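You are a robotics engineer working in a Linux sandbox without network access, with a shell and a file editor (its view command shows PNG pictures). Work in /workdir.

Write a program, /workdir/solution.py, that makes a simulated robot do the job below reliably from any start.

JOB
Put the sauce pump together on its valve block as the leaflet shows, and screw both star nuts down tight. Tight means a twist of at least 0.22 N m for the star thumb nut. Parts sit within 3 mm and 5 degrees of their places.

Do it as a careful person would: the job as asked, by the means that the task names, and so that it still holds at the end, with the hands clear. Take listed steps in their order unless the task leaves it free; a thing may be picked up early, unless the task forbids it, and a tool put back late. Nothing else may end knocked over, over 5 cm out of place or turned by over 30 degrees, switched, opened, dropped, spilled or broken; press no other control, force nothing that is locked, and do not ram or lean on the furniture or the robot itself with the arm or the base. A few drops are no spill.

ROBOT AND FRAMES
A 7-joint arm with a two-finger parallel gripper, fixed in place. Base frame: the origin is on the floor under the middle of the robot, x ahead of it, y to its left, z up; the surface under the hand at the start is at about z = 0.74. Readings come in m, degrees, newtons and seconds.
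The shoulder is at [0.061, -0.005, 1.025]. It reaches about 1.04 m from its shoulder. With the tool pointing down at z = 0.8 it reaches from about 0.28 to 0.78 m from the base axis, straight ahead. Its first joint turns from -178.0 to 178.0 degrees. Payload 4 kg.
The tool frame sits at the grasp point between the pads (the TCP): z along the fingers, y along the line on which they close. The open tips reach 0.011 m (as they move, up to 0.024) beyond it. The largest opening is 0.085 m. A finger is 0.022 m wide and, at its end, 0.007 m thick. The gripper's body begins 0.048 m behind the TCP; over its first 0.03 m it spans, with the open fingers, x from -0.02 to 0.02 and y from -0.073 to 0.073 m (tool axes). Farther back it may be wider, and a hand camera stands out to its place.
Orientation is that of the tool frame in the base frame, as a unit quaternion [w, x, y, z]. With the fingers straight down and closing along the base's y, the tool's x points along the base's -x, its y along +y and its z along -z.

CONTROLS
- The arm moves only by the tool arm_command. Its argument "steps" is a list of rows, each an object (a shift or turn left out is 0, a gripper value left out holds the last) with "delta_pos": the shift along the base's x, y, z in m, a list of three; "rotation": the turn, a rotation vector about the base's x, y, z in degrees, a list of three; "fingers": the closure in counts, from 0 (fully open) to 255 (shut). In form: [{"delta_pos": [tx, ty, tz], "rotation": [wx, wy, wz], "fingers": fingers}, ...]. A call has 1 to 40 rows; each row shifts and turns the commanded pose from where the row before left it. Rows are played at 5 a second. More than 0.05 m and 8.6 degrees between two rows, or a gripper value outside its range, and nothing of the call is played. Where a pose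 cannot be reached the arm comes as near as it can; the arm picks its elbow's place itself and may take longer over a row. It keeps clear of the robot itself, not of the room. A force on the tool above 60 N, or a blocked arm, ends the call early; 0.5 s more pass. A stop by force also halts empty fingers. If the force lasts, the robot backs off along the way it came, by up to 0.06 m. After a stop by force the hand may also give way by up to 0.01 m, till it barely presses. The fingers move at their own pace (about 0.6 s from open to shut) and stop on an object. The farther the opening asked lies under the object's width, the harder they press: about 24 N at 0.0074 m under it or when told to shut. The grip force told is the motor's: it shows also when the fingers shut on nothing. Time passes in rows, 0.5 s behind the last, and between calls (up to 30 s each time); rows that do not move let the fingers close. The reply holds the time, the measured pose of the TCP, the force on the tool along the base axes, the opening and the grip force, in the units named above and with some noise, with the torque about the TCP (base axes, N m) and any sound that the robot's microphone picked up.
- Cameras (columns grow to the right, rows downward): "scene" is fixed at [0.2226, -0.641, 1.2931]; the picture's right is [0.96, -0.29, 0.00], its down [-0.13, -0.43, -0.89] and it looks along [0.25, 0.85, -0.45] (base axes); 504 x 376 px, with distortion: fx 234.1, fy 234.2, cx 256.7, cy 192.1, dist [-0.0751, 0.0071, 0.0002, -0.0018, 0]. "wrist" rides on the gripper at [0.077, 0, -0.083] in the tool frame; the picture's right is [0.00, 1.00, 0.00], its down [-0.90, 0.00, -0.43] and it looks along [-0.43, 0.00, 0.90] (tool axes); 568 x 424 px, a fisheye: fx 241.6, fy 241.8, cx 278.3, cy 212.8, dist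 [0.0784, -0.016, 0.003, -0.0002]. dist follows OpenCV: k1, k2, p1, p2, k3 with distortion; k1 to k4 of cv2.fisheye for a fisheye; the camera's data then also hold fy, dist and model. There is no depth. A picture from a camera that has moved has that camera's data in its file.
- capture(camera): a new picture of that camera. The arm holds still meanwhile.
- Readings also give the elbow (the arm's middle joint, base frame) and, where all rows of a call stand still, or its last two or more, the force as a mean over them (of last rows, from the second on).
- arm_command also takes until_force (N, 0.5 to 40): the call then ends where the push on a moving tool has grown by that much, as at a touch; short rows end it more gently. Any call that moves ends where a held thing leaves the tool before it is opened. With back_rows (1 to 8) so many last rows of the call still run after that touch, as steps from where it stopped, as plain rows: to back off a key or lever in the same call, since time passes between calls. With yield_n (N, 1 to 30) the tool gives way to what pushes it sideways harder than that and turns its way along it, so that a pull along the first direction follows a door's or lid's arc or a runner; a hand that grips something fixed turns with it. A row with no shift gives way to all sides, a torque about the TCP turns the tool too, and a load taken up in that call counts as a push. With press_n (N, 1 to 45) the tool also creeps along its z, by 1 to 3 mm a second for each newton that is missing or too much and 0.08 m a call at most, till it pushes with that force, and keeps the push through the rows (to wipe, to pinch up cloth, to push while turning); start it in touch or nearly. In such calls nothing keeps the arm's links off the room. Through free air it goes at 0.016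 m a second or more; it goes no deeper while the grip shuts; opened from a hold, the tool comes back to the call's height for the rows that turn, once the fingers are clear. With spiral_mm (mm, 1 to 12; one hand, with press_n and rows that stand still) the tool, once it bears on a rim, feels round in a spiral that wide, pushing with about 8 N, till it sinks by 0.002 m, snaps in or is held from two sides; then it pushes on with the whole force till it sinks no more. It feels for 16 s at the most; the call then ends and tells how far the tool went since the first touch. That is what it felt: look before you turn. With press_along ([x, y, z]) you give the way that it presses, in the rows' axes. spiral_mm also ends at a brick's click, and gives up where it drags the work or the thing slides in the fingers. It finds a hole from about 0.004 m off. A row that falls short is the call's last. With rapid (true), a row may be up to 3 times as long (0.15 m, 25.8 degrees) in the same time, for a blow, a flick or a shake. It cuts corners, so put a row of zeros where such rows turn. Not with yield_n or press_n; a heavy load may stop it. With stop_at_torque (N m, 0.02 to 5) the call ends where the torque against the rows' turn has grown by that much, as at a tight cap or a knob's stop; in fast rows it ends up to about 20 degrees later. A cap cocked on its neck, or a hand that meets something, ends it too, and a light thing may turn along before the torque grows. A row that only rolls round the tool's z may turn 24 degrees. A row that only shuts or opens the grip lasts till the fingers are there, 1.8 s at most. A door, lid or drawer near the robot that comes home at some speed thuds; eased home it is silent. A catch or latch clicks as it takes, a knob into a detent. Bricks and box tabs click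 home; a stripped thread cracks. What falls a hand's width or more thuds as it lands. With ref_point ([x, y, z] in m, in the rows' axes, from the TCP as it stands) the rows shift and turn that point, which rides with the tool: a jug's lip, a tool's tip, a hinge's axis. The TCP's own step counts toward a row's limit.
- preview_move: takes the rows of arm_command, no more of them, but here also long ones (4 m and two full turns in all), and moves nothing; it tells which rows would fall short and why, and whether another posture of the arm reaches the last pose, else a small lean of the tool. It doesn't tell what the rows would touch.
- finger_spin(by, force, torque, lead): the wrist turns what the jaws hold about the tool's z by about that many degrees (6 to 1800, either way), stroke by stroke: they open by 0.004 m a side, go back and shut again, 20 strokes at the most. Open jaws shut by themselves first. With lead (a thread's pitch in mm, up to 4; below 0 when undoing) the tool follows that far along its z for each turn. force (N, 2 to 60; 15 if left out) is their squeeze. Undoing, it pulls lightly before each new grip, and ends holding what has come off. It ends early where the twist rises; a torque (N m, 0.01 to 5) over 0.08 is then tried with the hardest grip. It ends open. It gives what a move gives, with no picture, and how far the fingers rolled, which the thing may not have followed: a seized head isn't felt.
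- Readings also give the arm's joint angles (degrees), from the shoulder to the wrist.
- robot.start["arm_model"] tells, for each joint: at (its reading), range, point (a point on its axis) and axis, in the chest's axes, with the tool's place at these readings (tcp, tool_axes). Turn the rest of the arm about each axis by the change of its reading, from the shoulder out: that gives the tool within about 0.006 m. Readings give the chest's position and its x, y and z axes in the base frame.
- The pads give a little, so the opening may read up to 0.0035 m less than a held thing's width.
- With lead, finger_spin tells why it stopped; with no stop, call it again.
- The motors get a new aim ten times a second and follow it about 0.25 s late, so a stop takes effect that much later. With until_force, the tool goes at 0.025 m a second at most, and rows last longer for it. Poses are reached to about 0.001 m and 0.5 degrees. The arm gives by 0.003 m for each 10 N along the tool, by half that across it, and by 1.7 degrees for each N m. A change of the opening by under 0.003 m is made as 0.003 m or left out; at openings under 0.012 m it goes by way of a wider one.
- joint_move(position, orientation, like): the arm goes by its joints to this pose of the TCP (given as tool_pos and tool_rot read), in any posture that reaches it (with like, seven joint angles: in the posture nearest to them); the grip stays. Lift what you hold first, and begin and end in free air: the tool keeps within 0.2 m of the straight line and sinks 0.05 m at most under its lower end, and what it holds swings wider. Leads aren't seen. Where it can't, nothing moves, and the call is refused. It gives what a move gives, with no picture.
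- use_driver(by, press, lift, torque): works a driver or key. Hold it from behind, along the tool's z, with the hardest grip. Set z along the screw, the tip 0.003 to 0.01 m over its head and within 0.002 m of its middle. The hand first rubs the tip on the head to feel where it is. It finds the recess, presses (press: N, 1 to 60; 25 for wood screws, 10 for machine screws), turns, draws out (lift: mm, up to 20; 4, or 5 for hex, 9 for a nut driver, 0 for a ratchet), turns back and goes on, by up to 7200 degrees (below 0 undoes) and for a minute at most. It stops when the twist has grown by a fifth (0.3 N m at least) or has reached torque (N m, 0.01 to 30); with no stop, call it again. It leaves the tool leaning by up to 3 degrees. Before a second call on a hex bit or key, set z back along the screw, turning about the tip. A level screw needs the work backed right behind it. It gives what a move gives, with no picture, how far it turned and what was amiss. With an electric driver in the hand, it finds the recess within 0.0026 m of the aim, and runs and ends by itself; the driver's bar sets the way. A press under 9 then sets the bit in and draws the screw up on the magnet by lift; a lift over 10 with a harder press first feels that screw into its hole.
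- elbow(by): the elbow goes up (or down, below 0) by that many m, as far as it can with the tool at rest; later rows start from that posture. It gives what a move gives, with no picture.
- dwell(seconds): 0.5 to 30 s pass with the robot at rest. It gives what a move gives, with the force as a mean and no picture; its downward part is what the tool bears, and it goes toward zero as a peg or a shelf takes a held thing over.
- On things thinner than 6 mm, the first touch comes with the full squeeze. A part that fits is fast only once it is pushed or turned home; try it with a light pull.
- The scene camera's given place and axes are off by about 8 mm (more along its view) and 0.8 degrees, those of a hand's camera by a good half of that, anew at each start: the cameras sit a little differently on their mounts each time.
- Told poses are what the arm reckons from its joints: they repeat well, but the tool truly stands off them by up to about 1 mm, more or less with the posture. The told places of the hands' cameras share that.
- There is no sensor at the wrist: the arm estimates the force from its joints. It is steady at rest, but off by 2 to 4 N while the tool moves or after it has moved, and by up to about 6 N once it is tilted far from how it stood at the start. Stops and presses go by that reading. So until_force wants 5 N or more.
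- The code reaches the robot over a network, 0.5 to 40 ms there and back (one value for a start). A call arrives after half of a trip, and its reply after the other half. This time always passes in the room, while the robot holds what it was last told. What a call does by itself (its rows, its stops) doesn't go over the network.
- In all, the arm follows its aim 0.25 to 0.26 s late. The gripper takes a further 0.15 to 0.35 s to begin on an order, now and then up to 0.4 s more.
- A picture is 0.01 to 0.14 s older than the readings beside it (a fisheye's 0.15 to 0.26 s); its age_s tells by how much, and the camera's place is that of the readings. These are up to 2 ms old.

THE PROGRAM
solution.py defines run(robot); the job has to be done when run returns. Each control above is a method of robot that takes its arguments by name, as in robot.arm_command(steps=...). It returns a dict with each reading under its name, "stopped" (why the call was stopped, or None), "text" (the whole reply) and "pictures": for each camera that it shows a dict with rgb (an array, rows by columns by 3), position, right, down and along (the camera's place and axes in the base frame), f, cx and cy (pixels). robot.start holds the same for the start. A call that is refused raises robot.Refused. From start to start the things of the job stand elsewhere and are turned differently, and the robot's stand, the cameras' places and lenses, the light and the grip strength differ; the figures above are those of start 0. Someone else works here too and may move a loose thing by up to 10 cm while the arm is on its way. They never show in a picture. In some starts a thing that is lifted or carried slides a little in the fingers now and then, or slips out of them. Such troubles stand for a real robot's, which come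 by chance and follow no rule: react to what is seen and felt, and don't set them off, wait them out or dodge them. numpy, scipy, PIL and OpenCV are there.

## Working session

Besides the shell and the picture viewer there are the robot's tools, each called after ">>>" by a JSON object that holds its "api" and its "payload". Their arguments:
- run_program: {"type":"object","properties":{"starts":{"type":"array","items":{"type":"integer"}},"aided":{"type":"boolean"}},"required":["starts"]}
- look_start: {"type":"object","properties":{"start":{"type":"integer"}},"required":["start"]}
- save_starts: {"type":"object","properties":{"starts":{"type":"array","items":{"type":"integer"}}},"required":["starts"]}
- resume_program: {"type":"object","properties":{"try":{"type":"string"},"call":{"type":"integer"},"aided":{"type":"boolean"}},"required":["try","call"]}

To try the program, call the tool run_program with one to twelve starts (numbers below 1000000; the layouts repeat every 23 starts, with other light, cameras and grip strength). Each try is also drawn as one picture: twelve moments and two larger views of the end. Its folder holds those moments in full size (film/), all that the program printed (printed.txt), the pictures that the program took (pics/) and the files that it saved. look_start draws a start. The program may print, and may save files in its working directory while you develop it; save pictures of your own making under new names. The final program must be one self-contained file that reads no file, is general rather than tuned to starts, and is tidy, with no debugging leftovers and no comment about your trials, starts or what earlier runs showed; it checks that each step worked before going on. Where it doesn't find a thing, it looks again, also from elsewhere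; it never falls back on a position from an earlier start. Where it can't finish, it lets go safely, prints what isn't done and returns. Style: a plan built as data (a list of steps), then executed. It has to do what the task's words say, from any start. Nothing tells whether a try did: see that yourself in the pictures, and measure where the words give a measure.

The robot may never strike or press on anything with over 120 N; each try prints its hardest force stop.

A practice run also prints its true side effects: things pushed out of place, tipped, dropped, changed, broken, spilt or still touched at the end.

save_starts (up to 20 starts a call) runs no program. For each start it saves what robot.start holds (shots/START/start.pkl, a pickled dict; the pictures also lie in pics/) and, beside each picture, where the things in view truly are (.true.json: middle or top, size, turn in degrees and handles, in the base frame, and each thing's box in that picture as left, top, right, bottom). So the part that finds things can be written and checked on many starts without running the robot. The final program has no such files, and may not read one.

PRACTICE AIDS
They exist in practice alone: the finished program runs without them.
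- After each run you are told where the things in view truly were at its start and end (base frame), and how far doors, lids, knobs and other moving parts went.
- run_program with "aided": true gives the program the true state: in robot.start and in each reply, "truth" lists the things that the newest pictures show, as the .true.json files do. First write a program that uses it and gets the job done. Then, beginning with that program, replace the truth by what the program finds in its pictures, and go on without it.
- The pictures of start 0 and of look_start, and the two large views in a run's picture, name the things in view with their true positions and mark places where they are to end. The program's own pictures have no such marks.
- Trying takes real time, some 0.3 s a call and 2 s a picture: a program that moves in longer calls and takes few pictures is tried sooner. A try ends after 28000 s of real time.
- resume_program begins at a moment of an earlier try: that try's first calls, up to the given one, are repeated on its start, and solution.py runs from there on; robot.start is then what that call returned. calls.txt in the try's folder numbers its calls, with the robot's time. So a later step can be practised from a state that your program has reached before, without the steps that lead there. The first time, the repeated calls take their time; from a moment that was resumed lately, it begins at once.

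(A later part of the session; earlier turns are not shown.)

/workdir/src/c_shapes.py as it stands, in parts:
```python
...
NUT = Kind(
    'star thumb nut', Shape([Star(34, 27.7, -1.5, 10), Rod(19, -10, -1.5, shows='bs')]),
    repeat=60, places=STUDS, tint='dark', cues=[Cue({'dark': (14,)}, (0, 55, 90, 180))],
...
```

```bash
cd /workdir; for s in 112 113 114 115 116 117 118; do echo "== $s: $(grep DROP runs/042_start$s/log.txt | sed 's/\[ */[/' | awk '{printf "%s %s; ", $1, substr($0,index($0,$3))}' | sed 's/star thumb //g; s/pump //g; s/seal //g; s/valve //g; s/  */ /g; s/\.[0-9]//g')"; done; awk '/DROP seal/{f=1} /grasp pump/{f=0} f' runs/042_start112/log.txt | grep -v -E "watch|hold|closed|taken|block [-0-9]" | cut -c1-150; grep -A1 "left" runs/042_start112/log.txt | grep -E "left|sighting" | tail -n +7 | head -12 | cut -c1-110
```

```text
== 112: 140 ring [-58 0 104]; 218 ring [305 10 193]; 357 cylinder [54 0 134. ]; 415 piston [-0 -0 238]; 511 yoke bar [-222 -135 55]; 546 yoke bar [-22 75 193. ]; 
== 113: 150 ball [58 2 103]; 185 ring [190 8 195]; 247 ring [0. 0 103]; 437 cylinder [193 -51 248]; 492 piston [-269 19 270]; 612 yoke bar [3 79 190]; 
== 114: 74 ball [12 48 186]; 129 ball [-0 -0 102]; 189 ring [-57 0 155]; 290 ring [-50 1 118]; 400 ring [1 0 105]; 585 piston [-57 0 238]; 775 piston [-296 23 134]; 2118 piston [-411 -74 263]; 2241 piston [-113 102 159]; 
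== 115: 301 piston [-0 -1. 238]; 366 piston [-199. -142 265]; 425 piston [0 5 242]; 617 yoke bar [1 -1. 193]; 677 nut [-133 5 203]; 
== 116: 163 ball [311 -168 197]; 224 ring [340 36 196]; 289 ring [1 2 106]; 420 piston [-59 0 232]; 457 piston [-1 -1 232]; 497 piston [498 87. 138]; 549 piston [518 97 67]; 733 yoke bar [4 0 192]; 829 nut [-106 -1. 198]; 862 nut [-109 1 203]; 917 nut [-368 131 202]; 
== 117: 133 ring [174 4 192]; 214 ring [59 1. 105]; 288 cylinder [-46 -78 93]; 372 piston [0 0 240]; 403 piston [57 -0 239]; 442 yoke bar [-215 6. 201]; 547 yoke bar [-14 53 201]; 
== 118: 77 ball [302 189 56]; 231 ring [1 -1 104. ]; 288 cylinder [-58 0 142]; 342 cylinder [56 -0 199]; 503 piston [-58 -0 238]; 700 piston [79 67 271]; 827 piston [-127 -28 221]; 889 piston [103 153 79]; 1029 yoke bar [0 -1 191. ]; 1221 nut [5. 128 118. ]; 1256 nut [-361 -177. 215]; 
 140.0 DROP seal ring [-58.2   0.3 104.2]
 140.0    stop lag 0.0 the held thing left the tool [0.4, 0.3, 0.3]
fit the seal ring at -58 mm along the block: the seal ring left the fingers
 157.8    sighting 0.16 687 0.1 0.5 -0.7/-0.1 -0.2 0.0 | TRUE -15.9 -10.1 10.5 tilt 0 (0)
 157.8    sighting 0.00 813 0.1 0.4 -0.7/0.1 -0.1 0.0 | TRUE -15.9 -68.1 10.5 tilt 0 (0)
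 157.8    sighting 0.00 818 -0.1 -0.5 0.3/0.3 -0.1 -0.0 | TRUE -15.9 -126.1 10.5 tilt 0 (0)
 157.8 round [594.6 111.9 844.2] bar 0.91 tilt 0 cylinder 0.85 tilt 0 piston 0.80 tilt 0 piston 0.75 tilt 0 ring 0.87 tilt 0 lacking 0
 157.8 grasp seal ring [542.6 469.9 760.4] tilt 0 cost 0.6 slant 0 grip 0 open 57
 163.9 grasp seal ring [542.7 470.1 760.4] tilt 0 cost 0.2 slant 0 grip 0 open 57
 172.1 seat seal ring cost 0.2 drop 18.9
 179.0    left -0.9 0.2 -1.7/-0.2 -0.1 0.0 | [0.2, -0.3, 1.0] [-0.11, 0.04, 0.13]
 181.6    sighting 0.43 312 0.1 0.1 -0.1/-0.1 -0.1 0.0 | TRUE -0.9 -0.1 11.5 tilt 59 (0)
 184.5    tamped [ 0.5 -0.4  0.1]
 187.5    sighting 0.50 277 -0.4 0.3 -0.3/-0.2 -0.1 0.0 | TRUE -0.9 -0.1 11.5 tilt 59 (0)
 190.7    stop lag 1.1 stopped in row 5: the force on the tool changed by as much as was asked; the commanded pose now lies on the row's line, as far 
 191.4    tamped [0.2 0.3 3.1]
 193.8    sighting 0.44 312 0.0 0.2 -0.2/-0.2 -0.1 0.0 | TRUE -0.9 -0.1 11.5 tilt 60 (0)
 196.9    tamped [ 0.2 -0.6 -0.2]
 199.3    sighting 0.43 321 -0.2 0.5 -0.1/-0.1 -0.0 0.0 | TRUE -0.9 -0.1 11.5 tilt 60 (0)
 201.1    sighting 0.46 244 0.5 -0.4 -0.0/-0.0 -0.0 0.0 | TRUE -0.9 -0.1 11.5 tilt 60 (0)
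 201.1 grasp seal ring [542.5 544.8 760.4] tilt 0 cost 1.0 slant 8 grip 0 open 57
 205.7 grasp seal ring [542.6 545.2 760.4] tilt 0 cost 0.9 slant 8 grip 0 open 57
 215.1 seat seal ring cost 0.0 drop 17.0
 218.7 DROP seal ring [305.8  10.8 193.6]
 218.7    stop lag 0.0 the held thing left the tool [0.5, 0.4, 0.1]
fit the seal ring at 0 mm along the block: the seal ring left the fingers
 233.8 round [584.  475.9 933.5] ring 0.92 tilt 0 lacking 0
 233.8 grasp seal ring [540.1 544.5 760.5] tilt 0 cost 1.1 slant 8 grip 0 open 57
 237.5 grasp seal ring [540.2 544.4 760.6] tilt 0 cost 0.8 slant 8 grip 0 open 57
 246.5 seat seal ring cost 0.0 drop 15.8
 253.7    left 0.3 -0.1 -2.1/0.2 -0.0 0.1 | [0.3, 1.2, 0.2] [-0.32, 0.09, 0.08]
 256.1    sighting 0.91 414 -0.9 0.5 -0.2/-0.2 -0.2 0.0 | TRUE -0.9 0.9 -0.5 tilt 0 (0)
 256.1 grasp seal ring [578.6 101.6 806.8] tilt 0 cost 9.1 slant 0 grip 2 open 57
 259.5 grasp seal ring [578.5 101.6 806.8] tilt 0 cost 8.7 slant 0 grip 2 open 57
 268.9 seat seal ring cost 0.0 drop 13.3
 274.4    left 0.2 -1.6 -2.0/-0.1 0.1 0.1 | [-0.2, -2.2, 3.9] [-0.19, 0.01, 0.13]
 277.3    sighting 0.56 364 0.2 -0.5 0.1/0.1 0.1 -0.0 | TRUE -1.9 -1.1 8.5 tilt 28 (0)
 280.4    tamped [-0.2  0.4  0. ]
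 282.9    sighting 0.36 411 -0.4 0.3 0.1/-0.1 -0.1 0.0 | TRUE -1.9 -1.1 8.5 tilt 29 (0)
 286.1    stop lag 2.3 stopped in row 6: the force on the tool changed by as much as was asked; the commanded pose now lies on the row's line, as far 
 287.2    stop lag 1.6 stopped in row 3: the force on the tool changed by as much as was asked; the commanded pose now lies on the row's line, as far 
 287.2    tamped [ 0.  -0.4  6.7]
 289.6    sighting 0.57 347 0.1 0.3 -0.4/-0.3 -0.2 0.0 | TRUE -1.9 0.9 -0.5 tilt 0 (0)
 292.6    tamped [ 0.2 -0.6 -0.3]
 294.8    sighting 0.60 413 0.2 0.8 -0.1/-0.1 0.0 0.0 | TRUE -0.9 0.9 -0.5 tilt 0 (0)
 140.0    stop lag 0.0 the held thing left the tool [0.4, 0.3, 0.3]
fit the seal ring at -58 mm along the block: the seal ring left the fingers
 157.8    sighting 0.16 687 0.1 0.5 -0.7/-0.1 -0.2 0.0 | TRUE -15.9 -10.1 10.5 tilt 0 (0)
 179.0    left -0.9 0.2 -1.7/-0.2 -0.1 0.0 | [0.2, -0.3, 1.0] [-0.11, 0.04, 0.13]
 181.6    sighting 0.43 312 0.1 0.1 -0.1/-0.1 -0.1 0.0 | TRUE -0.9 -0.1 11.5 tilt 59 (0)
 218.7    stop lag 0.0 the held thing left the tool [0.5, 0.4, 0.1]
fit the seal ring at 0 mm along the block: the seal ring left the fingers
 253.7    left 0.3 -0.1 -2.1/0.2 -0.0 0.1 | [0.3, 1.2, 0.2] [-0.32, 0.09, 0.08]
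 256.1    sighting 0.91 414 -0.9 0.5 -0.2/-0.2 -0.2 0.0 | TRUE -0.9 0.9 -0.5 tilt 0 (0)
 274.4    left 0.2 -1.6 -2.0/-0.1 0.1 0.1 | [-0.2, -2.2, 3.9] [-0.19, 0.01, 0.13]
 277.3    sighting 0.56 364 0.2 -0.5 0.1/0.1 0.1 -0.0 | TRUE -1.9 -1.1 8.5 tilt 28 (0)
 314.1    left 0.4 -0.6 -2.9/-0.0 0.3 -0.1 | [0.6, 0.7, 0.2] [-0.12, 0.03, 0.02]
```

```bash
cd /workdir && awk '/DROP seal/{f=1} f' runs/042_start114/log.txt | grep -v -E "watch|hold|closed|taken|block [-0-9]|stop lag" | cut -c1-150 | head -42
```

```text
 189.0 DROP seal ring [-57.4   0.4 155.1]
fit the seal ring at -58 mm along the block: the seal ring left the fingers
 206.5    sighting 0.06 708 0.2 0.2 -1.3/-0.2 0.1 0.0 | TRUE 9.5 -16.0 10.6 tilt 0 (0)
 206.5    sighting 0.00 751 -0.1 0.3 -1.1/0.1 0.1 -0.0 | TRUE 9.4 -74.0 10.6 tilt 0 (0)
 206.5    sighting 0.00 671 -0.4 -0.3 -0.2/0.3 0.0 -0.0 | TRUE 9.3 -132.0 10.6 tilt 0 (0)
 206.5 round [594.1 211.6 895. ] bar 0.94 tilt 2 cylinder 0.87 tilt 0 ring 0.88 tilt 0 lacking 0
 206.5 grasp seal ring [542.8 568.9 760.4] tilt 0 cost 1.6 slant 16 grip 0 open 57
 212.8 grasp seal ring [543.4 569.5 760.4] tilt 0 cost 1.5 slant 16 grip 0 open 57
 222.3 seat seal ring cost 0.3 drop 21.5
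 229.4    left 0.6 0.8 -2.7/0.2 0.2 -0.1 | [-1.6, -0.9, 3.3] [0.18, -0.25, 0.16]
 231.8    sighting 0.62 345 0.9 -0.4 0.3/0.2 0.1 -0.0 | TRUE 0.5 3.0 13.6 tilt 11 (0)
 236.1    tamped [0.3 0.1 7.3]
 238.5    sighting 0.42 285 -0.2 0.2 -0.0/0.0 0.0 0.0 | TRUE -0.5 3.0 9.6 tilt 32 (0)
 242.8    tamped [0.4 0.1 8. ]
 245.0    sighting 0.40 287 -0.0 0.2 0.3/0.2 0.2 -0.0 | TRUE -0.5 3.0 8.6 tilt 29 (0)
 248.0    tamped [0.7 0.5 0.3]
 250.4    sighting 0.42 225 0.3 -1.1 0.0/0.0 0.0 -0.0 | TRUE 2.5 1.0 11.6 tilt 43 (0)
 252.0    sighting 0.61 219 0.3 -0.7 -0.1/-0.0 -0.0 0.0 | TRUE 2.5 1.0 11.6 tilt 43 (0)
 252.0 grasp seal ring [603.5 194.4 806.6] tilt 0 cost 9.0 slant 0 grip 2 open 57
 255.2 grasp seal ring [603.6 194.4 806.6] tilt 0 cost 8.7 slant 0 grip 2 open 57
fit the seal ring at 0 mm along the block: the seal ring is no longer where it was
 275.4    sighting 0.00 734 0.2 0.0 -1.3/0.1 0.0 -0.0 | TRUE 2.4 -57.0 11.6 tilt 43 (0)
 275.4 round [603.6 194.4 806.6] bar 0.94 tilt 2 cylinder 0.87 tilt 0 ring 0.62 tilt 20 lacking 0
 275.4 grasp seal ring [596.  213.2 811.7] tilt 20 cost 4.4 slant 4 grip 0 open 57
 280.2 grasp seal ring [595.3 213.3 811.1] tilt 21 cost 4.4 slant 5 grip 0 open 57
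 290.6 DROP seal ring [-50.9   1.5 118.4]
fit the seal ring at 0 mm along the block: the seal ring left the fingers
 308.3    sighting 0.00 833 -0.1 0.3 -1.1/-0.0 -0.2 0.0 | TRUE -0.6 -57.0 11.6 tilt 37 (0)
 308.3    sighting 0.00 820 -0.5 -0.5 -0.0/0.3 -0.1 0.0 | TRUE -0.7 -115.0 11.6 tilt 37 (0)
 308.3 round [593.  218.1 858.3] bar 0.94 tilt 2 cylinder 0.87 tilt 0 ring 0.72 tilt 21 lacking 0
 308.3 grasp seal ring [592.  212.9 811.4] tilt 21 cost 7.5 slant 5 grip 0 open 57
 313.1 grasp seal ring [592.  212.5 810.9] tilt 22 cost 7.5 slant 6 grip 0 open 57
 322.6 aside seal ring [ 562.  -240.   742.5] tilt 0 drop 5.9
 332.1    down 0.3 -0.8 4.7/-0.2 -0.3 0.1 |
 350.1 round [ 562.  -240.   742.5] nut 0.65 tilt 91 piston 0.78 tilt 0 ring 0.95 tilt 0 lacking 0
 350.1 grasp seal ring [ 563.8 -239.4  742.6] tilt 0 cost 6.0 slant 0 grip 2 open 57
 352.8 grasp seal ring [ 563.8 -239.3  742.6] tilt 0 cost 6.0 slant 0 grip 2 open 57
 361.7 seat seal ring cost 0.0 drop 13.3
fit the seal ring at 0 mm along the block: the seal ring left the fingers
 383.0    sighting 0.00 920 0.0 0.3 -2.3/-0.4 -0.2 0.0 | TRUE -25.6 -49.0 10.6 tilt 180 (0)
 383.0    sighting 0.00 820 -0.2 0.3 -1.8/-0.2 -0.2 -0.0 | TRUE -25.7 -107.0 10.6 tilt 180 (0)
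 383.0 round [601.2 249.9 936.7] bar 0.94 tilt 2 cylinder 0.87 tilt 0 ring 0.88 tilt 0 lacking 0
```

```bash
cd /workdir && ls && wc -l src/*.py
```

```text
dev
pics
runs
shots
solution.py
src
start0
view
    87 src/a_head.py
   205 src/b_solids.py
   171 src/c_shapes.py
   153 src/d_view.py
   198 src/e_fit.py
   252 src/f_scene.py
   172 src/g_arm.py
   271 src/h_grasp.py
   556 src/i_job.py
  2065 total
```

```bash
cd /workdir && cat src/i_job.py
```

```text
# ---------------------------------------------------------------- the work

def note(*words):  # DEV
    if NOW[0]: print('%6.1f' % NOW[0].reply['time_s'], *words)  # DEV
NOW = [None]  # DEV
def mm(v): return (np.asarray(v) * 1000).round(1)  # DEV
def tw(t): return '%.1f %.1f %.1f/%.1f %.1f %.1f |' % (*mm(t[:3]), *np.degrees(t[3:]))  # DEV
def true(kind, pose, R=np.eye(3)):  # DEV
    T = [t for t in getattr(NOW[0], 'truth', None) or [] if t['name'] == kind.name]  # DEV
    if not T: return ''  # DEV
    t = min(T, key=lambda t: np.linalg.norm(t['centre'] - pose.p))  # DEV
    return 'TRUE %.1f %.1f %.1f tilt %s (%.0f)' % (*mm((t['centre'] - pose.p) @ R), t.get('tilt'), angle(pose.axis, Z))  # DEV


class Fitter:
    """Finds, fetches and fits the parts."""

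    def __init__(self, robot):
        self.arm = Arm(robot)
        self.scene = self.grasp = None
        self.sweeps, self.failures = 0, []
        NOW[0] = self.arm  # DEV

    def planner(self, part):
        return Planner(self.arm, self.scene, part, self.failures)

    # ---- moving

    def headroom(self):
        """A function that tells how far the tool, with what it holds, could safely sink from a pose on the way."""
        if not self.scene:
            return lambda pose: pose.p[2] - TABLE - 0.3
        points = np.vstack(hand_points(round(self.arm.opening, 3)))[::2]
        if self.grasp:
            points = np.vstack([points, self.grasp.held.out(self.grasp.kind.shape.specks)])
        relief = self.scene.relief()

        def room(pose):
            placed = pose.out(points)
            return min(relief.gap(placed, 0.025).min() - 0.02, placed[:, 2].min() - TABLE - 0.105)
        return room

    def move(self, poses, opening=None, **options):
        """Runs through the poses and makes sure that a held part is still there; False if stopped early."""
        arrived = self.arm.play(poses, opening, **options)
        if not arrived: note('   stop', 'lag %.1f' % (self.arm.lag() * 1000), (self.arm.stopped or '')[:200], self.arm.reply['ft_force'])  # DEV
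        if self.grasp and (self.arm.opening < self.grasp.width - 7 * MM or 'left the tool' in (self.arm.stopped or '')):
            self.lose_part()
        return arrived

    def lose_part(self):
        part, self.grasp = self.grasp.part, None
        self.scene.forget(part)
        raise Trouble(f'the {part.kind.name} left the fingers')

    def travel(self, goal, opening=None):
        """Goes over everything to the goal and comes to rest there; warily if a part like the held one is astray."""
        arm, headroom = self.arm, self.headroom()
        wary = {'until_force': 12} if self.grasp and self.scene.lacking([self.grasp.kind]) else {}
        if self.move(arm.route(goal, headroom) + [goal] * 2, opening, **wary):
            return
        if 'force' in (arm.stopped or '') or np.linalg.norm(arm.reply['ft_force']) > 20:
            arm.aim = arm.pose
            self.move([arm.aim.shifted(0.02 * Z)])
            raise Trouble('the hand met something on its way')
        start, end = (arm.chain.within_reach(Pose([*pose.p[:2], TABLE + 0.37], pose.R)) for pose in (arm.pose, goal))
        note('   repose', arm.joints, arm.chain.inverse([goal])[0][0].round())  # DEV
        self.move(between(arm.aim, start))
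        arm.repose(end)
        if not self.move(arm.route(goal, headroom) + [goal] * 2, **wary):
            arm.aim = arm.pose
            self.failures.append(goal)
            raise Trouble('the arm did not reach its goal')

    def lower(self, goal, past=0.0):
        """Goes slowly to the goal and so far past it, or to a touch; tells how far above the goal the tool is."""
        arm = self.arm
        target = goal.nudged(arm.trim()).shifted(-past * Z)
        for _ in range(5):
            before = arm.pose.p[2]
            arrived = self.move(between(arm.aim, target, 4 * MM), until_force=6)
            if arrived or min(arm.pose.p[2] - goal.p[2], before - arm.pose.p[2]) < 1.5 * MM:
                break
        return arm.pose.p[2] - goal.p[2]

    def let_go(self, opening):
        """Opens the fingers and lifts them over the part's top."""
        grasp, self.grasp = self.grasp, None
        grasp.part.in_hand = False
        self.scene.map_ground()
        self.arm.grip(opening)
        self.rise((self.arm.pose @ grasp.held).out(grasp.kind.shape.specks)[:, 2].max() + 0.02)

    def rise(self, height):
        """Lifts the hand straight up until the fingertips are at that height."""
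        lowest = self.arm.aim.out(hand_points(round(self.arm.opening, 3))[0])[:, 2].min()
        goal = self.arm.aim.shifted(max(height - lowest, 0) * Z)
        poses = [self.arm.chain.within_reach(pose) for pose in between(self.arm.aim, goal, 0.02)]
        self.move(poses + poses[-1:] * 2)

    # ---- looking

    def look(self, pose, opening=None):
        self.travel(pose, opening)
        return self.arm.picture()

    def vantage(self, pose):
        """The pose, raised and tilted as needed for a look from there."""
        return self.arm.chain.within_reach(pose.shifted(max(-self.headroom()(pose), 0) * Z))

    def look_down(self, place, side):
        """A picture from above the place, with the camera so many degrees round from the far side."""
        chain = self.arm.chain
        out = chain.outward(place)
        over = chain.shoulder + out * np.clip((place - chain.shoulder) @ out, 0.27, 0.85)
        return self.look(self.vantage(Pose([*over[:2], TABLE], pointing_down(heading(out) + side))), Arm.WIDEST)

    def sweep(self):
        """Pictures of the whole table from two arcs round the shoulder, each time from other places."""
        chain, stations, shift = self.arm.chain, [], (0, 1, -1)[self.sweeps % 3]
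        self.sweeps += 1
        for arc, (radius, side, lean, pitch) in enumerate([(0.68, 90, 15, 20), (0.38, -90, 0, 30)]):
            for bearing in np.arange(-120, 121, pitch) + shift * pitch / 3:
                out = turn(Z, bearing) @ X
                R = turn(np.cross(out, Z), lean) @ pointing_down(bearing + side + 35 * shift)
                stations.append((arc, bearing, Pose([*(chain.shoulder + radius * out)[:2], TABLE + 0.3], R)))
        views, last = [self.arm.picture()], (0, -180)
        table = np.float32(self.scene.outline if self.scene else [self.arm.pose.p[:2]])
        while True:
            green = cv2.erode(np.uint8(views[-1].tints['green'] > 0.5), np.ones((5, 5)))
            seen = views[-1].onto(np.argwhere(green[::4, ::4])[:, ::-1] * 4, TABLE)[:, :2]
            table = cv2.convexHull(np.float32(np.vstack([table, seen[np.linalg.norm(seen, axis=1) < 1.1]])))[:, 0]
            due = [station for station in stations
                   if cv2.pointPolygonTest(table, station[2].p[:2].tolist(), True) > -0.06]
            if not due:
                return views
            last = min(due, key=lambda station: (station[0] != last[0], abs(station[1] - last[1])))
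            stations.remove(last)
            views.append(self.look(last[2], Arm.WIDEST))

    def survey(self):
        """Finds everything on the table afresh, and takes a closer look at what is doubtful."""
        views = self.sweep()
        if self.scene:
            self.scene.parts = self.scene.built
            self.scene.find_fixtures(views)
        else:
            self.scene = Scene(views, self.arm.mount)
            block = self.scene.block.pose
            out = heading(self.arm.chain.outward(block.p))
            close = [self.look(Pose(block.out(np.array([x, 0, 0.19])), pointing_down(out + side)))
                     for x, side in ((-0.03, -120), (0.03, -40), (-0.03, 40), (0.03, 120))]
            note('before', tw(self.arm.mount.error.twist_from(Pose())), mm(block.p), heading(block.R[:, 0]))  # DEV
            self.scene.calibrate(views + close)
            views += close
            note('after ', tw(self.arm.mount.error.twist_from(Pose())), mm(self.scene.block.pose.p), heading(self.scene.block.pose.R[:, 0]))  # DEV
        self.scene.complete(views)
        if self.scene.lacking():
            self.scene.complete(self.sweep())
        note('survey', ' '.join('%s %.2f' % (p.kind.name.split()[-1], p.score) for p in self.scene.loose()))  # DEV
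        for part in self.scene.loose():
            if part.score < 0.5 and part in self.scene.parts:
                self.look_round(part.pose.p)

    def look_round(self, place):
        """Looks at a place from three sides and brings the list of the parts there up to date."""
        scene, first = self.scene, math.copysign(100, -self.arm.joints[6])
        views = [self.look_down(place, side) for side in (first, 0, -first)]
        for part in scene.loose(near=place):
            found = scene.shows(part, views)
            if found and found.score < 0.45:
                scene.forget(part)
            elif found and found.score > part.score:
                part.pose, part.score, part.views = found.pose, found.score, found.views
        scene.complete(views, place)
        note('round', mm(place), ' '.join('%s %.2f tilt %.0f' % (p.kind.name.split()[-1], p.score, angle(p.pose.axis, Z)) for p in scene.loose(near=place)), 'lacking', scene.lacking())  # DEV

    def watch(self, part, view):
        """Updates the part from a new view; Trouble if it or a neighbour is no longer where it was."""
        for other in self.scene.loose(near=part.pose.p, within=0.15):
            found = self.scene.shows(other, [view], 0.6)
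            if found and (other is part or found.score < 0.4): note('   watch', other.kind.name, other is part, '%.2f (%.2f)' % (found.score, other.score), tw(found.pose.twist_from(other.pose)), true(other.kind, found.pose))  # DEV
            if found and found.score < (0.5 if other is part else 0.25) * other.score:
                self.scene.forget(other)
                raise Trouble(f'the {other.kind.name} is no longer where it was', other.pose.p)
            if found and other is part:
                part.pose, part.views = found.pose, found.views

    # ---- fetching

    def choose(self, kind, seat):
        """The best grasp of any loose part of the kind; failing that, of a part that is in the way of one."""
        parts, grasps = sorted(self.scene.loose([kind]), key=lambda part: not part.standing), []
        for part in parts:
            if part.standing or not grasps:
                grasps += filter(None, [self.planner(part).grasp(seat)])
        for part in parts if not grasps else ():
            neighbours = [other for other in self.scene.loose(near=part.pose.p, within=0.07) if other is not part]
            for other in sorted(neighbours, key=lambda other: np.linalg.norm(other.skin - part.pose.p, axis=1).min()):
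                grasps = grasps or list(filter(None, [self.planner(other).grasp(None)]))
        if not grasps:
            stuck = next((part for part in parts if self.shove(part)), parts[0] if parts else None)
            for part in parts:
                self.scene.forget(part)
            raise Trouble(f'no {kind.name} lay so that the hand could take it', stuck and stuck.pose.p)
        return min(grasps, key=lambda grasp: grasp.cost)

    def shove(self, part):
        """Moves a part out of a tight place with the shut fingers; tells whether it found a way to."""
        arm, shove = self.arm, self.planner(part).shove()
        if not shove:
            return False
        start = shove.start
        note('shove', part.kind.name, mm(start.p), mm(shove.slide), shove.on_top, 'slant %.0f' % angle(start.axis, -Z))  # DEV
        self.failures.append(start)
        self.watch(part, self.look(start.shifted((part.skin[:, 2].max() + 0.06 - start.p[2]) * Z), 0))
        if self.lower(start, 6 * MM if shove.on_top else 0) < 3 * MM:
            rows = between(arm.aim, arm.aim.shifted(shove.slide), 4 * MM)
            if shove.on_top:
                self.move([arm.aim] * 2 + rows, press_n=6, press_along=[0, 0, -1])
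                arm.aim = arm.pose
            else:
                self.move(rows, until_force=9)
                self.move([arm.aim.shifted(-5 * MM * unit(shove.slide))])
            part.pose = part.pose.shifted(arm.aim.p - start.p)
        self.rise(TABLE + 0.11)
        return True

    def close_in(self, grasp, seat):
        """Brings the hand just above the part while watching it; gives the grasp as planned from there."""
        arm, part = self.arm, grasp.part
        stand = self.vantage(grasp.tool.shifted(-0.1 * grasp.tool.axis))
        for _ in range(5):
            note('grasp', part.kind.name, mm(part.pose.p), 'tilt %.0f cost %.1f slant %.0f grip %d open %.0f' % (angle(part.pose.axis, Z), grasp.cost, angle(grasp.tool.axis, -Z), part.kind.grips.index(grasp.grip), grasp.opening * 1000))  # DEV
            self.watch(part, self.look(stand, grasp.opening))
            grasp = self.planner(part).grasp(seat)
            if not grasp:
                raise Trouble(f'there is no room to take the {part.kind.name}', part.pose.p)
            lowest = grasp.tool.out(hand_points(round(grasp.opening, 3))[0])[:, 2].min()
            stand = grasp.tool.shifted(max(part.skin[:, 2].max() + 0.012 - lowest, 0.03) * Z)
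            if np.linalg.norm(stand.p - arm.aim.p) < 8 * MM and np.linalg.norm(stand.twist_from(arm.aim)[3:]) < 0.3:
                self.move(between(arm.aim, stand), grasp.opening)
                return grasp
        raise Trouble(f'the {part.kind.name} did not stay in place', part.pose.p)

    def take(self, grasp):
        """Comes down round the part, closes on it, sees how it sits between the pads and lifts it."""
        arm, kind, part = self.arm, grasp.kind, grasp.part
        self.failures.append(grasp.tool)
        if self.lower(grasp.tool, grasp.grip.sink * MM) > 2.8 * MM:
            raise Trouble(f'the fingers met something on the way to the {kind.name}', part.pose.p)
        arm.grip(grasp.width - kind.squeeze * MM)
        note('   closed %.1f' % (arm.opening * 1000), arm.squeeze, 'off', tw(arm.pose.twist_from(grasp.tool)))  # DEV
        if not -7 * MM < arm.opening - grasp.width < 5.5 * MM:
            self.scene.forget(part)
            raise Trouble(f'the fingers did not close on the {kind.name}', part.pose.p)
        view = arm.picture()
        seen = grasp.at(view.tool @ grasp.held.shifted(view.tool.into(grasp.tool.p) * [1, 0, 1]))
        prior = latitude((1, 0.5, 0.25), (kind.roll, 0.5, 5 if kind is NUT else 0.5), view.tool.R)
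        fit([seen], [prior], [view], (2, 1.5, 1, 1), [self.scene.block])
        note('   taken %.2f' % agreement(seen, [view])[0][0], tw((view.tool.inverse() @ seen.pose).twist_from(grasp.held)), true(kind, seen.pose, view.tool.R))  # DEV
        grasp.held, part.in_hand, self.grasp = view.tool.inverse() @ seen.pose, True, grasp
        lifted = arm.aim.shifted(0.03 * Z)
        self.move(between(arm.aim, lifted, 0.01) + [lifted] * 2)
        self.check_hold(arm.picture())
        self.failures.pop()

    def check_hold(self, view):
        """Follows the part if it has slid or turned between the pads; tells whether it has by much."""
        grasp, tool, others = self.grasp, view.tool, [self.scene.block] + self.scene.built
        start, down = tool @ grasp.held, unit(tool.R[2] * [-1, 0, -1])
        falling = tool.R @ np.stack([np.cross(Y, down), Y, down], 1)
        found = []
        for tilts, sideways, leeway in (((0,), (0,), 0.3), (range(-48, 49, 4), range(-12, 13, 2), 3)):
            steps = np.array([(x, 0, z) for x in sideways for z in range(-8, 21)]) * MM
            tries = []
            for tilt in (0,) if grasp.kind is BALL else tilts:
                pose = tool @ Pose(0.015 * Z, turn(Y, tilt)) @ Pose(-0.015 * Z) @ grasp.held
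                odds = abs(tilt) / 160 + np.abs(steps) @ [10, 0, 8]
                scores = agreement(grasp.at(pose), [view], others, steps @ falling.T)[0] - odds
                tries.append((scores.max(), odds[scores.argmax()], pose.shifted(falling @ steps[scores.argmax()])))
            _, odds, pose = max(tries, key=lambda entry: entry[0])
            seen, prior = grasp.at(pose), latitude((leeway / 3, 0.1, 1), (grasp.kind.roll, leeway, 0.3), falling)
            fit([seen], [prior], [view], (2, 1.5, 1, 1), others)
            self.scene.judge(seen, [view], others)
            found.append((seen.score - min(odds, 0.1) - 0.04 * leeway, seen))
        note('   hold', *['%.2f %s' % (t.score, tw((tool.inverse() @ t.pose).twist_from(grasp.held))) for _, t in found], 'AB'[int(found[1][0] > found[0][0])], true(grasp.kind, start, tool.R))  # DEV
        seen = max(found, key=lambda entry: entry[0])[1]
        held = tool.inverse() @ seen.pose
        in_view = agreement(grasp.at(start), [view], others)[1] > 150
        if not grasp.kind.squeeze and in_view and (seen.score < 0.3 or held.p[2] > tip_depth(grasp.width) + 2 * MM):
            self.lose_part()
        if seen.score < 0.3:
            return False
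        grasp.held = Pose(held.p, FLIP) if grasp.kind is BALL else held
        return np.abs(seen.pose.out(grasp.kind.shape.specks) - start.out(grasp.kind.shape.specks)).max() > 3 * MM

    # ---- putting down and putting in

    def set_aside(self):
        """Sets the held part down on a bare place, upright if the hand can."""
        grasp, part = self.grasp, self.grasp.part
        for _ in range(3):
            placing = self.planner(part).riddance(grasp)
            if not placing.goal:
                raise Trouble(f'there is no place to set the {part.kind.name} down')
            note('aside', part.kind.name, mm(placing.goal.p), 'tilt %.0f drop %.1f' % (angle(placing.goal.axis, Z), placing.drop * 1000))  # DEV
            if not self.check_hold(self.look(placing.goal.shifted((0.035 + placing.drop) * Z) @ grasp.held.inverse())):
                break
        tool = placing.goal @ grasp.held.inverse()
        self.move(between(self.arm.aim, tool.shifted((0.015 + placing.drop) * Z)))
        left = self.lower(tool, 3 * MM)
        note('   down', tw(self.arm.pose.twist_from(tool)))  # DEV
        part.pose, part.views = placing.goal, ()
        self.let_go(grasp.opening)
        if abs(placing.goal.axis[2]) < 0.99 or left > 4 * MM:
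            self.scene.forget(part)
            self.look_round(part.pose.p)

    def locate_seat(self, x, goal, view):
        """The goal, corrected by where this view shows the block or the cylinder that a piston goes into."""
        scene, held = self.scene, self.grasp.at(view.tool @ self.grasp.held)
        block, others = Thing(BLOCK, scene.block.pose), [held] + scene.things[1:]
        fit([block], [latitude((0.5, 0.5, 0.5), (0.1, 0.1, 0.1))], [view], (1.5, 1, 1), others)
        note('   block', tw(block.pose.twist_from(scene.block.pose)), '%.2f %.0f' % (agreement(block, [view], others)[0][0], agreement(block, [view], others)[1]))  # DEV
        seen = block.pose @ scene.block.pose.inverse() @ goal
        if held.kind is PISTON:
            cylinder = Thing(CYLINDER, scene.seated(CYLINDER, x).pose)
            fit([cylinder], [latitude((0.4, 0.4, 0.2), (0.1, 0.1, 0.1))], [view], (1.5, 1, 1), [held, block])
            note('   mate', mm(cylinder.pose.p - goal.p))  # DEV
            seen.p[:2] = cylinder.pose.out(0.035 * Z)[:2]
        return Pose(seen.p, turn(Z, math.degrees(seen.twist_from(goal)[5])) @ goal.R)

    def push_home(self, tool):
        """Lowers the held part till the tool is at that pose, feeling round if it catches; False if it stays high."""
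        arm, kind = self.arm, self.grasp.kind
        self.move(between(arm.aim, tool.shifted((kind.lead_in + 15) * MM * Z)))
        for height in (9, 3) if kind.lead_in else ():
            self.move(between(arm.aim, tool.nudged(arm.trim()).shifted((kind.lead_in + height) * MM * Z), 3 * MM))
        left = self.lower(tool, kind.press * MM)
        note('   left', tw(arm.pose.twist_from(tool)), arm.reply['ft_force'], arm.reply['wrist_torque'])  # DEV
        for _ in range(2):
            if left > 2.5 * MM and kind.lead_in and kind is not NUT:
                self.move([arm.aim] * 2, press_n=8, press_along=[0, 0, -1], spiral_mm=3)
                note('   spiral', tw(arm.pose.twist_from(tool)), arm.stopped)  # DEV
                arm.aim = arm.pose
                left = self.lower(Pose([*arm.aim.p[:2], tool.p[2]], arm.aim.R), kind.press * MM)
                note('   left %.1f' % (left * 1000))  # DEV
        return left < (2.5 if kind.lead_in else 5) * MM

    def put_in(self, x):
        """Takes the held part to its seat; False if it is held too badly for that or won't go in."""
        grasp, kind, part = self.grasp, self.grasp.kind, self.grasp.part
        seat = self.scene.seat(kind, x)
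        for _ in range(4):
            placing = self.planner(part).seating(grasp, seat)
            if not placing.goal:
                return False
            over = (placing.drop + (kind.lead_in + 15) * MM) * Z
            aside = -0.08 * self.arm.chain.outward(seat.p) if kind is YOKE else 0
            note('seat', kind.name, 'cost %.1f drop %.1f' % (placing.cost, placing.drop * 1000))  # DEV
            view = self.look(placing.goal.shifted(over + aside) @ grasp.held.inverse())
            if self.check_hold(view):
                continue
            tool = self.locate_seat(x, placing.goal, view).shifted(placing.drop * Z) @ grasp.held.inverse()
            if self.push_home(tool):
                part.pose, part.views, part.seat = placing.goal, (), x
                return True
            self.failures.append(tool)
            self.move(between(self.arm.aim, self.arm.aim.shifted(0.012 * Z)))
        return False

    def tamp(self, ring, opening):
        """Tips a ring that lies askew into its bore, by bringing the fingertips down to the block's top."""
        tool = Pose([*ring.pose.p[:2], TABLE + BLOCK_TOP * MM + tip_depth(opening)],
                    pointing_down(heading(self.arm.aim.R[:, 0])))
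        self.move(between(self.arm.aim, tool.shifted(0.02 * Z), 0.02), opening)
        self.lower(tool)
        note('   tamped', mm(self.arm.pose.p - tool.p))  # DEV
        self.rise(ring.pose.p[2] + 0.03)
        self.arm.grip(0.05)

    def confirm(self, part):
        """Checks by a picture, if need be from other sides too, that the part sits in its place; gives it as seen."""
        seen = self.scene.sighting(part, [self.arm.picture()])
        for opening in (32 * MM, 26 * MM, 35 * MM) if part.kind is RING else ():
            if 0.15 < seen.score < RING_FLAT:
                self.tamp(part, opening)
                seen = self.scene.sighting(part, [self.arm.picture()])
        for side in (-80, 80):
            if seen.score < part.kind.sure:
                seen = self.scene.sighting(part, [self.look_down(part.pose.p, side)])
        if seen.score < part.kind.sure:
            self.scene.forget(part)
            raise Trouble(f'the {part.kind.name} is not in its place', part.pose.p)
        return seen

    def fit_part(self, kind, x):
        """Brings one part of the kind to its seat, x mm along the block."""
        scene = self.scene
        for _ in range(7):
            if scene.seated(kind, x):
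                return
            if not self.grasp:
                grasp = self.choose(kind, scene.seat(kind, x))
                self.take(self.close_in(grasp, scene.seat(kind, x) if grasp.kind is kind else None))
            part = self.grasp.part
            if part.kind is not kind or not self.put_in(x):
                self.set_aside()
            elif kind is NUT:
                self.spin(part, 720)
            else:
                self.let_go(self.grasp.release)
                seen = self.confirm(part)
                if kind is CYLINDER:
                    part.pose = Pose([*seen.pose.out(0.035 * Z)[:2], part.pose.p[2]], part.pose.R)
        raise Trouble(f'the {kind.name} would not go into its place')

    # ---- screwing

    def straddle(self, nut):
        """Brings the open fingers round a nut on its stud."""
        arm, grip = self.arm, NUT.grips[0]
        if np.linalg.norm((arm.aim.p - nut.pose.p)[:2]) > 4 * MM or not 0.04 < arm.opening < 0.06:
            self.rise(nut.pose.p[2] + 0.025)
            side = heading(arm.chain.outward(nut.pose.p)) - 60
            self.travel(Pose(nut.pose.p + 0.055 * Z, pointing_down(side)), 0.048)
        reach = tip_depth(grip.width * MM) + (grip.point[2] - grip.depth) * MM
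        if self.lower(Pose(nut.pose.p + reach * Z, pointing_down(heading(arm.aim.R[:, 0])))) > 4 * MM:
            raise Trouble('the fingers did not get round the nut')

    def pull(self, nut):
        """Pulls lightly on a nut that turns idly: it then takes the thread, or comes off to be put on again."""
        arm, grip = self.arm, NUT.grips[0]
        self.straddle(nut)
        arm.grip((grip.width - NUT.squeeze) * MM)
        held = Pose(arm.pose.into(nut.pose.p), FLIP @ turn(Z, 30 if arm.opening < 0.031 else 0))
        if self.move(between(arm.aim, arm.aim.shifted(0.03 * Z), 3 * MM), until_force=9):
            self.grasp, nut.seat, nut.in_hand = Grasp(nut, grip, arm.pose, held, 0, 0.048), None, True
            self.scene.map_ground()
        else:
            arm.grip(0.048)
            self.leave(nut)

    def leave(self, nut):
        """Lifts the open fingers off the nut, and sees that it is on its stud and how high."""
        self.rise(nut.pose.p[2] + 0.03)
        height = self.confirm(nut).pose.p[2]
        if height > nut.pose.p[2] + 3 * MM:
            nut.pose.p[2] = height
        self.scene.map_ground()

    def spin(self, nut, degrees, force=15):
        """Turns the nut on by that much or till it is tight, then sees that it is there; tells whether it is tight."""
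        arm, tight = self.arm, False
        while degrees > 10 and not tight:
            if not self.grasp:
                self.straddle(nut)
            self.grasp, nut.in_hand = None, False
            arm.call('finger_spin', by=min(degrees, 1800), force=force, torque=TIGHT, lead=PITCH)
            arm.aim, rolled, tight = arm.pose, arm.reply['fingers rolled'], 'torque asked' in (arm.stopped or '')
            degrees -= max(rolled, 100)
            nut.pose.p[2] = max(nut.pose.p[2] - rolled / 360 * PITCH * MM, TABLE + NUT_DOWN * MM)
            note('   spin', rolled, arm.stopped, mm(arm.pose.p - nut.pose.p - 0.0198 * Z), arm.joints[6], 'open %.0f' % (arm.opening * 1000))  # DEV
        self.leave(nut)
        return tight

    def gap_under(self, x):
        """How many mm the nut on that stud still is above the yoke; it is put on first if it is not there."""
        self.fit_part(NUT, x)
        return (self.scene.seated(NUT, x).pose.p[2] - TABLE) / MM - NUT_DOWN

    def run_down(self, x):
        """Screws the nut on till it almost bears: tightened alone, it would tip the yoke."""
        for _ in range(3):
            gap = self.gap_under(x)
            if gap < 1.4 or self.spin(self.scene.seated(NUT, x), 360 * (gap - 0.7) / PITCH):
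                return
        raise Trouble('the nut did not go down its stud')

    def tighten(self, x):
        """Twists the nut on that stud tight."""
        self.run_down(x)
        if not self.spin(self.scene.seated(NUT, x), 1500, 40):
            self.pull(self.scene.seated(NUT, x))
            raise Trouble('the nut did not get tight')
        if self.gap_under(x) > 3:
            raise Trouble('the nut is tight, but not down on the yoke')

    # ---- after a trouble, and at the end

    def recover(self, place):
        """Empties the hand, lifts it clear, and finds again what has gone from its place."""
        arm, scene = self.arm, self.scene
        if not scene:
            return
        place = arm.pose.p if place is None else place
        if self.grasp:
            self.set_aside()
        arm.grip(min(arm.opening + 0.012, Arm.WIDEST))
        self.rise(TABLE + 0.11)
        self.look_round(place)
        if scene.lacking() and 0.03 < np.linalg.norm((place - scene.block.pose.p)[:2]) < 0.3:
            self.look_round(scene.block.pose.p)
        if scene.lacking():
            self.survey()

    def stand_clear(self):
        """Sets down whatever is held, and lifts the hand clear of everything."""
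        if self.grasp:
            self.set_aside()
        self.rise(TABLE + 0.25)


@dataclass
class Step:
    what: str
    action: callable
    arguments: tuple = ()


SURVEY = Step('find the block and the parts', Fitter.survey)
STAND_CLEAR = Step('take the hand clear', Fitter.stand_clear)
PLAN = [
    SURVEY,
    *(Step(f'fit the {kind.name} at {x} mm along the block', Fitter.fit_part, (kind, x))
      for kind in LEAFLET_ORDER for x in kind.places),
    *(Step(f'screw down the nut at {x} mm', Fitter.run_down, (x,)) for x in STUDS[::-1]),
    *(Step(f'tighten the nut at {x} mm', Fitter.tighten, (x,)) for x in STUDS * 2),
    STAND_CLEAR,
]


def carry_out(fitter, step, attempts=8):
    """Does the step, trying again after troubles; tells whether it is done."""
    place = None
    for attempt in range(attempts):
        try:
            if attempt:
                fitter.recover(place)
            step.action(fitter, *step.arguments)
            return True
        except Trouble as trouble:
            print(f'{step.what}: {trouble}')
            place = trouble.place
    return False


def run(robot):
    fitter = Fitter(robot)
    for number, step in enumerate(PLAN):
        if not carry_out(fitter, step):
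            print('Not done:', '; '.join(left.what for left in PLAN[number:] if left is not STAND_CLEAR))
            carry_out(fitter, STAND_CLEAR, 2)
            return
    print('The pump is put together and both nuts are tight.')
```

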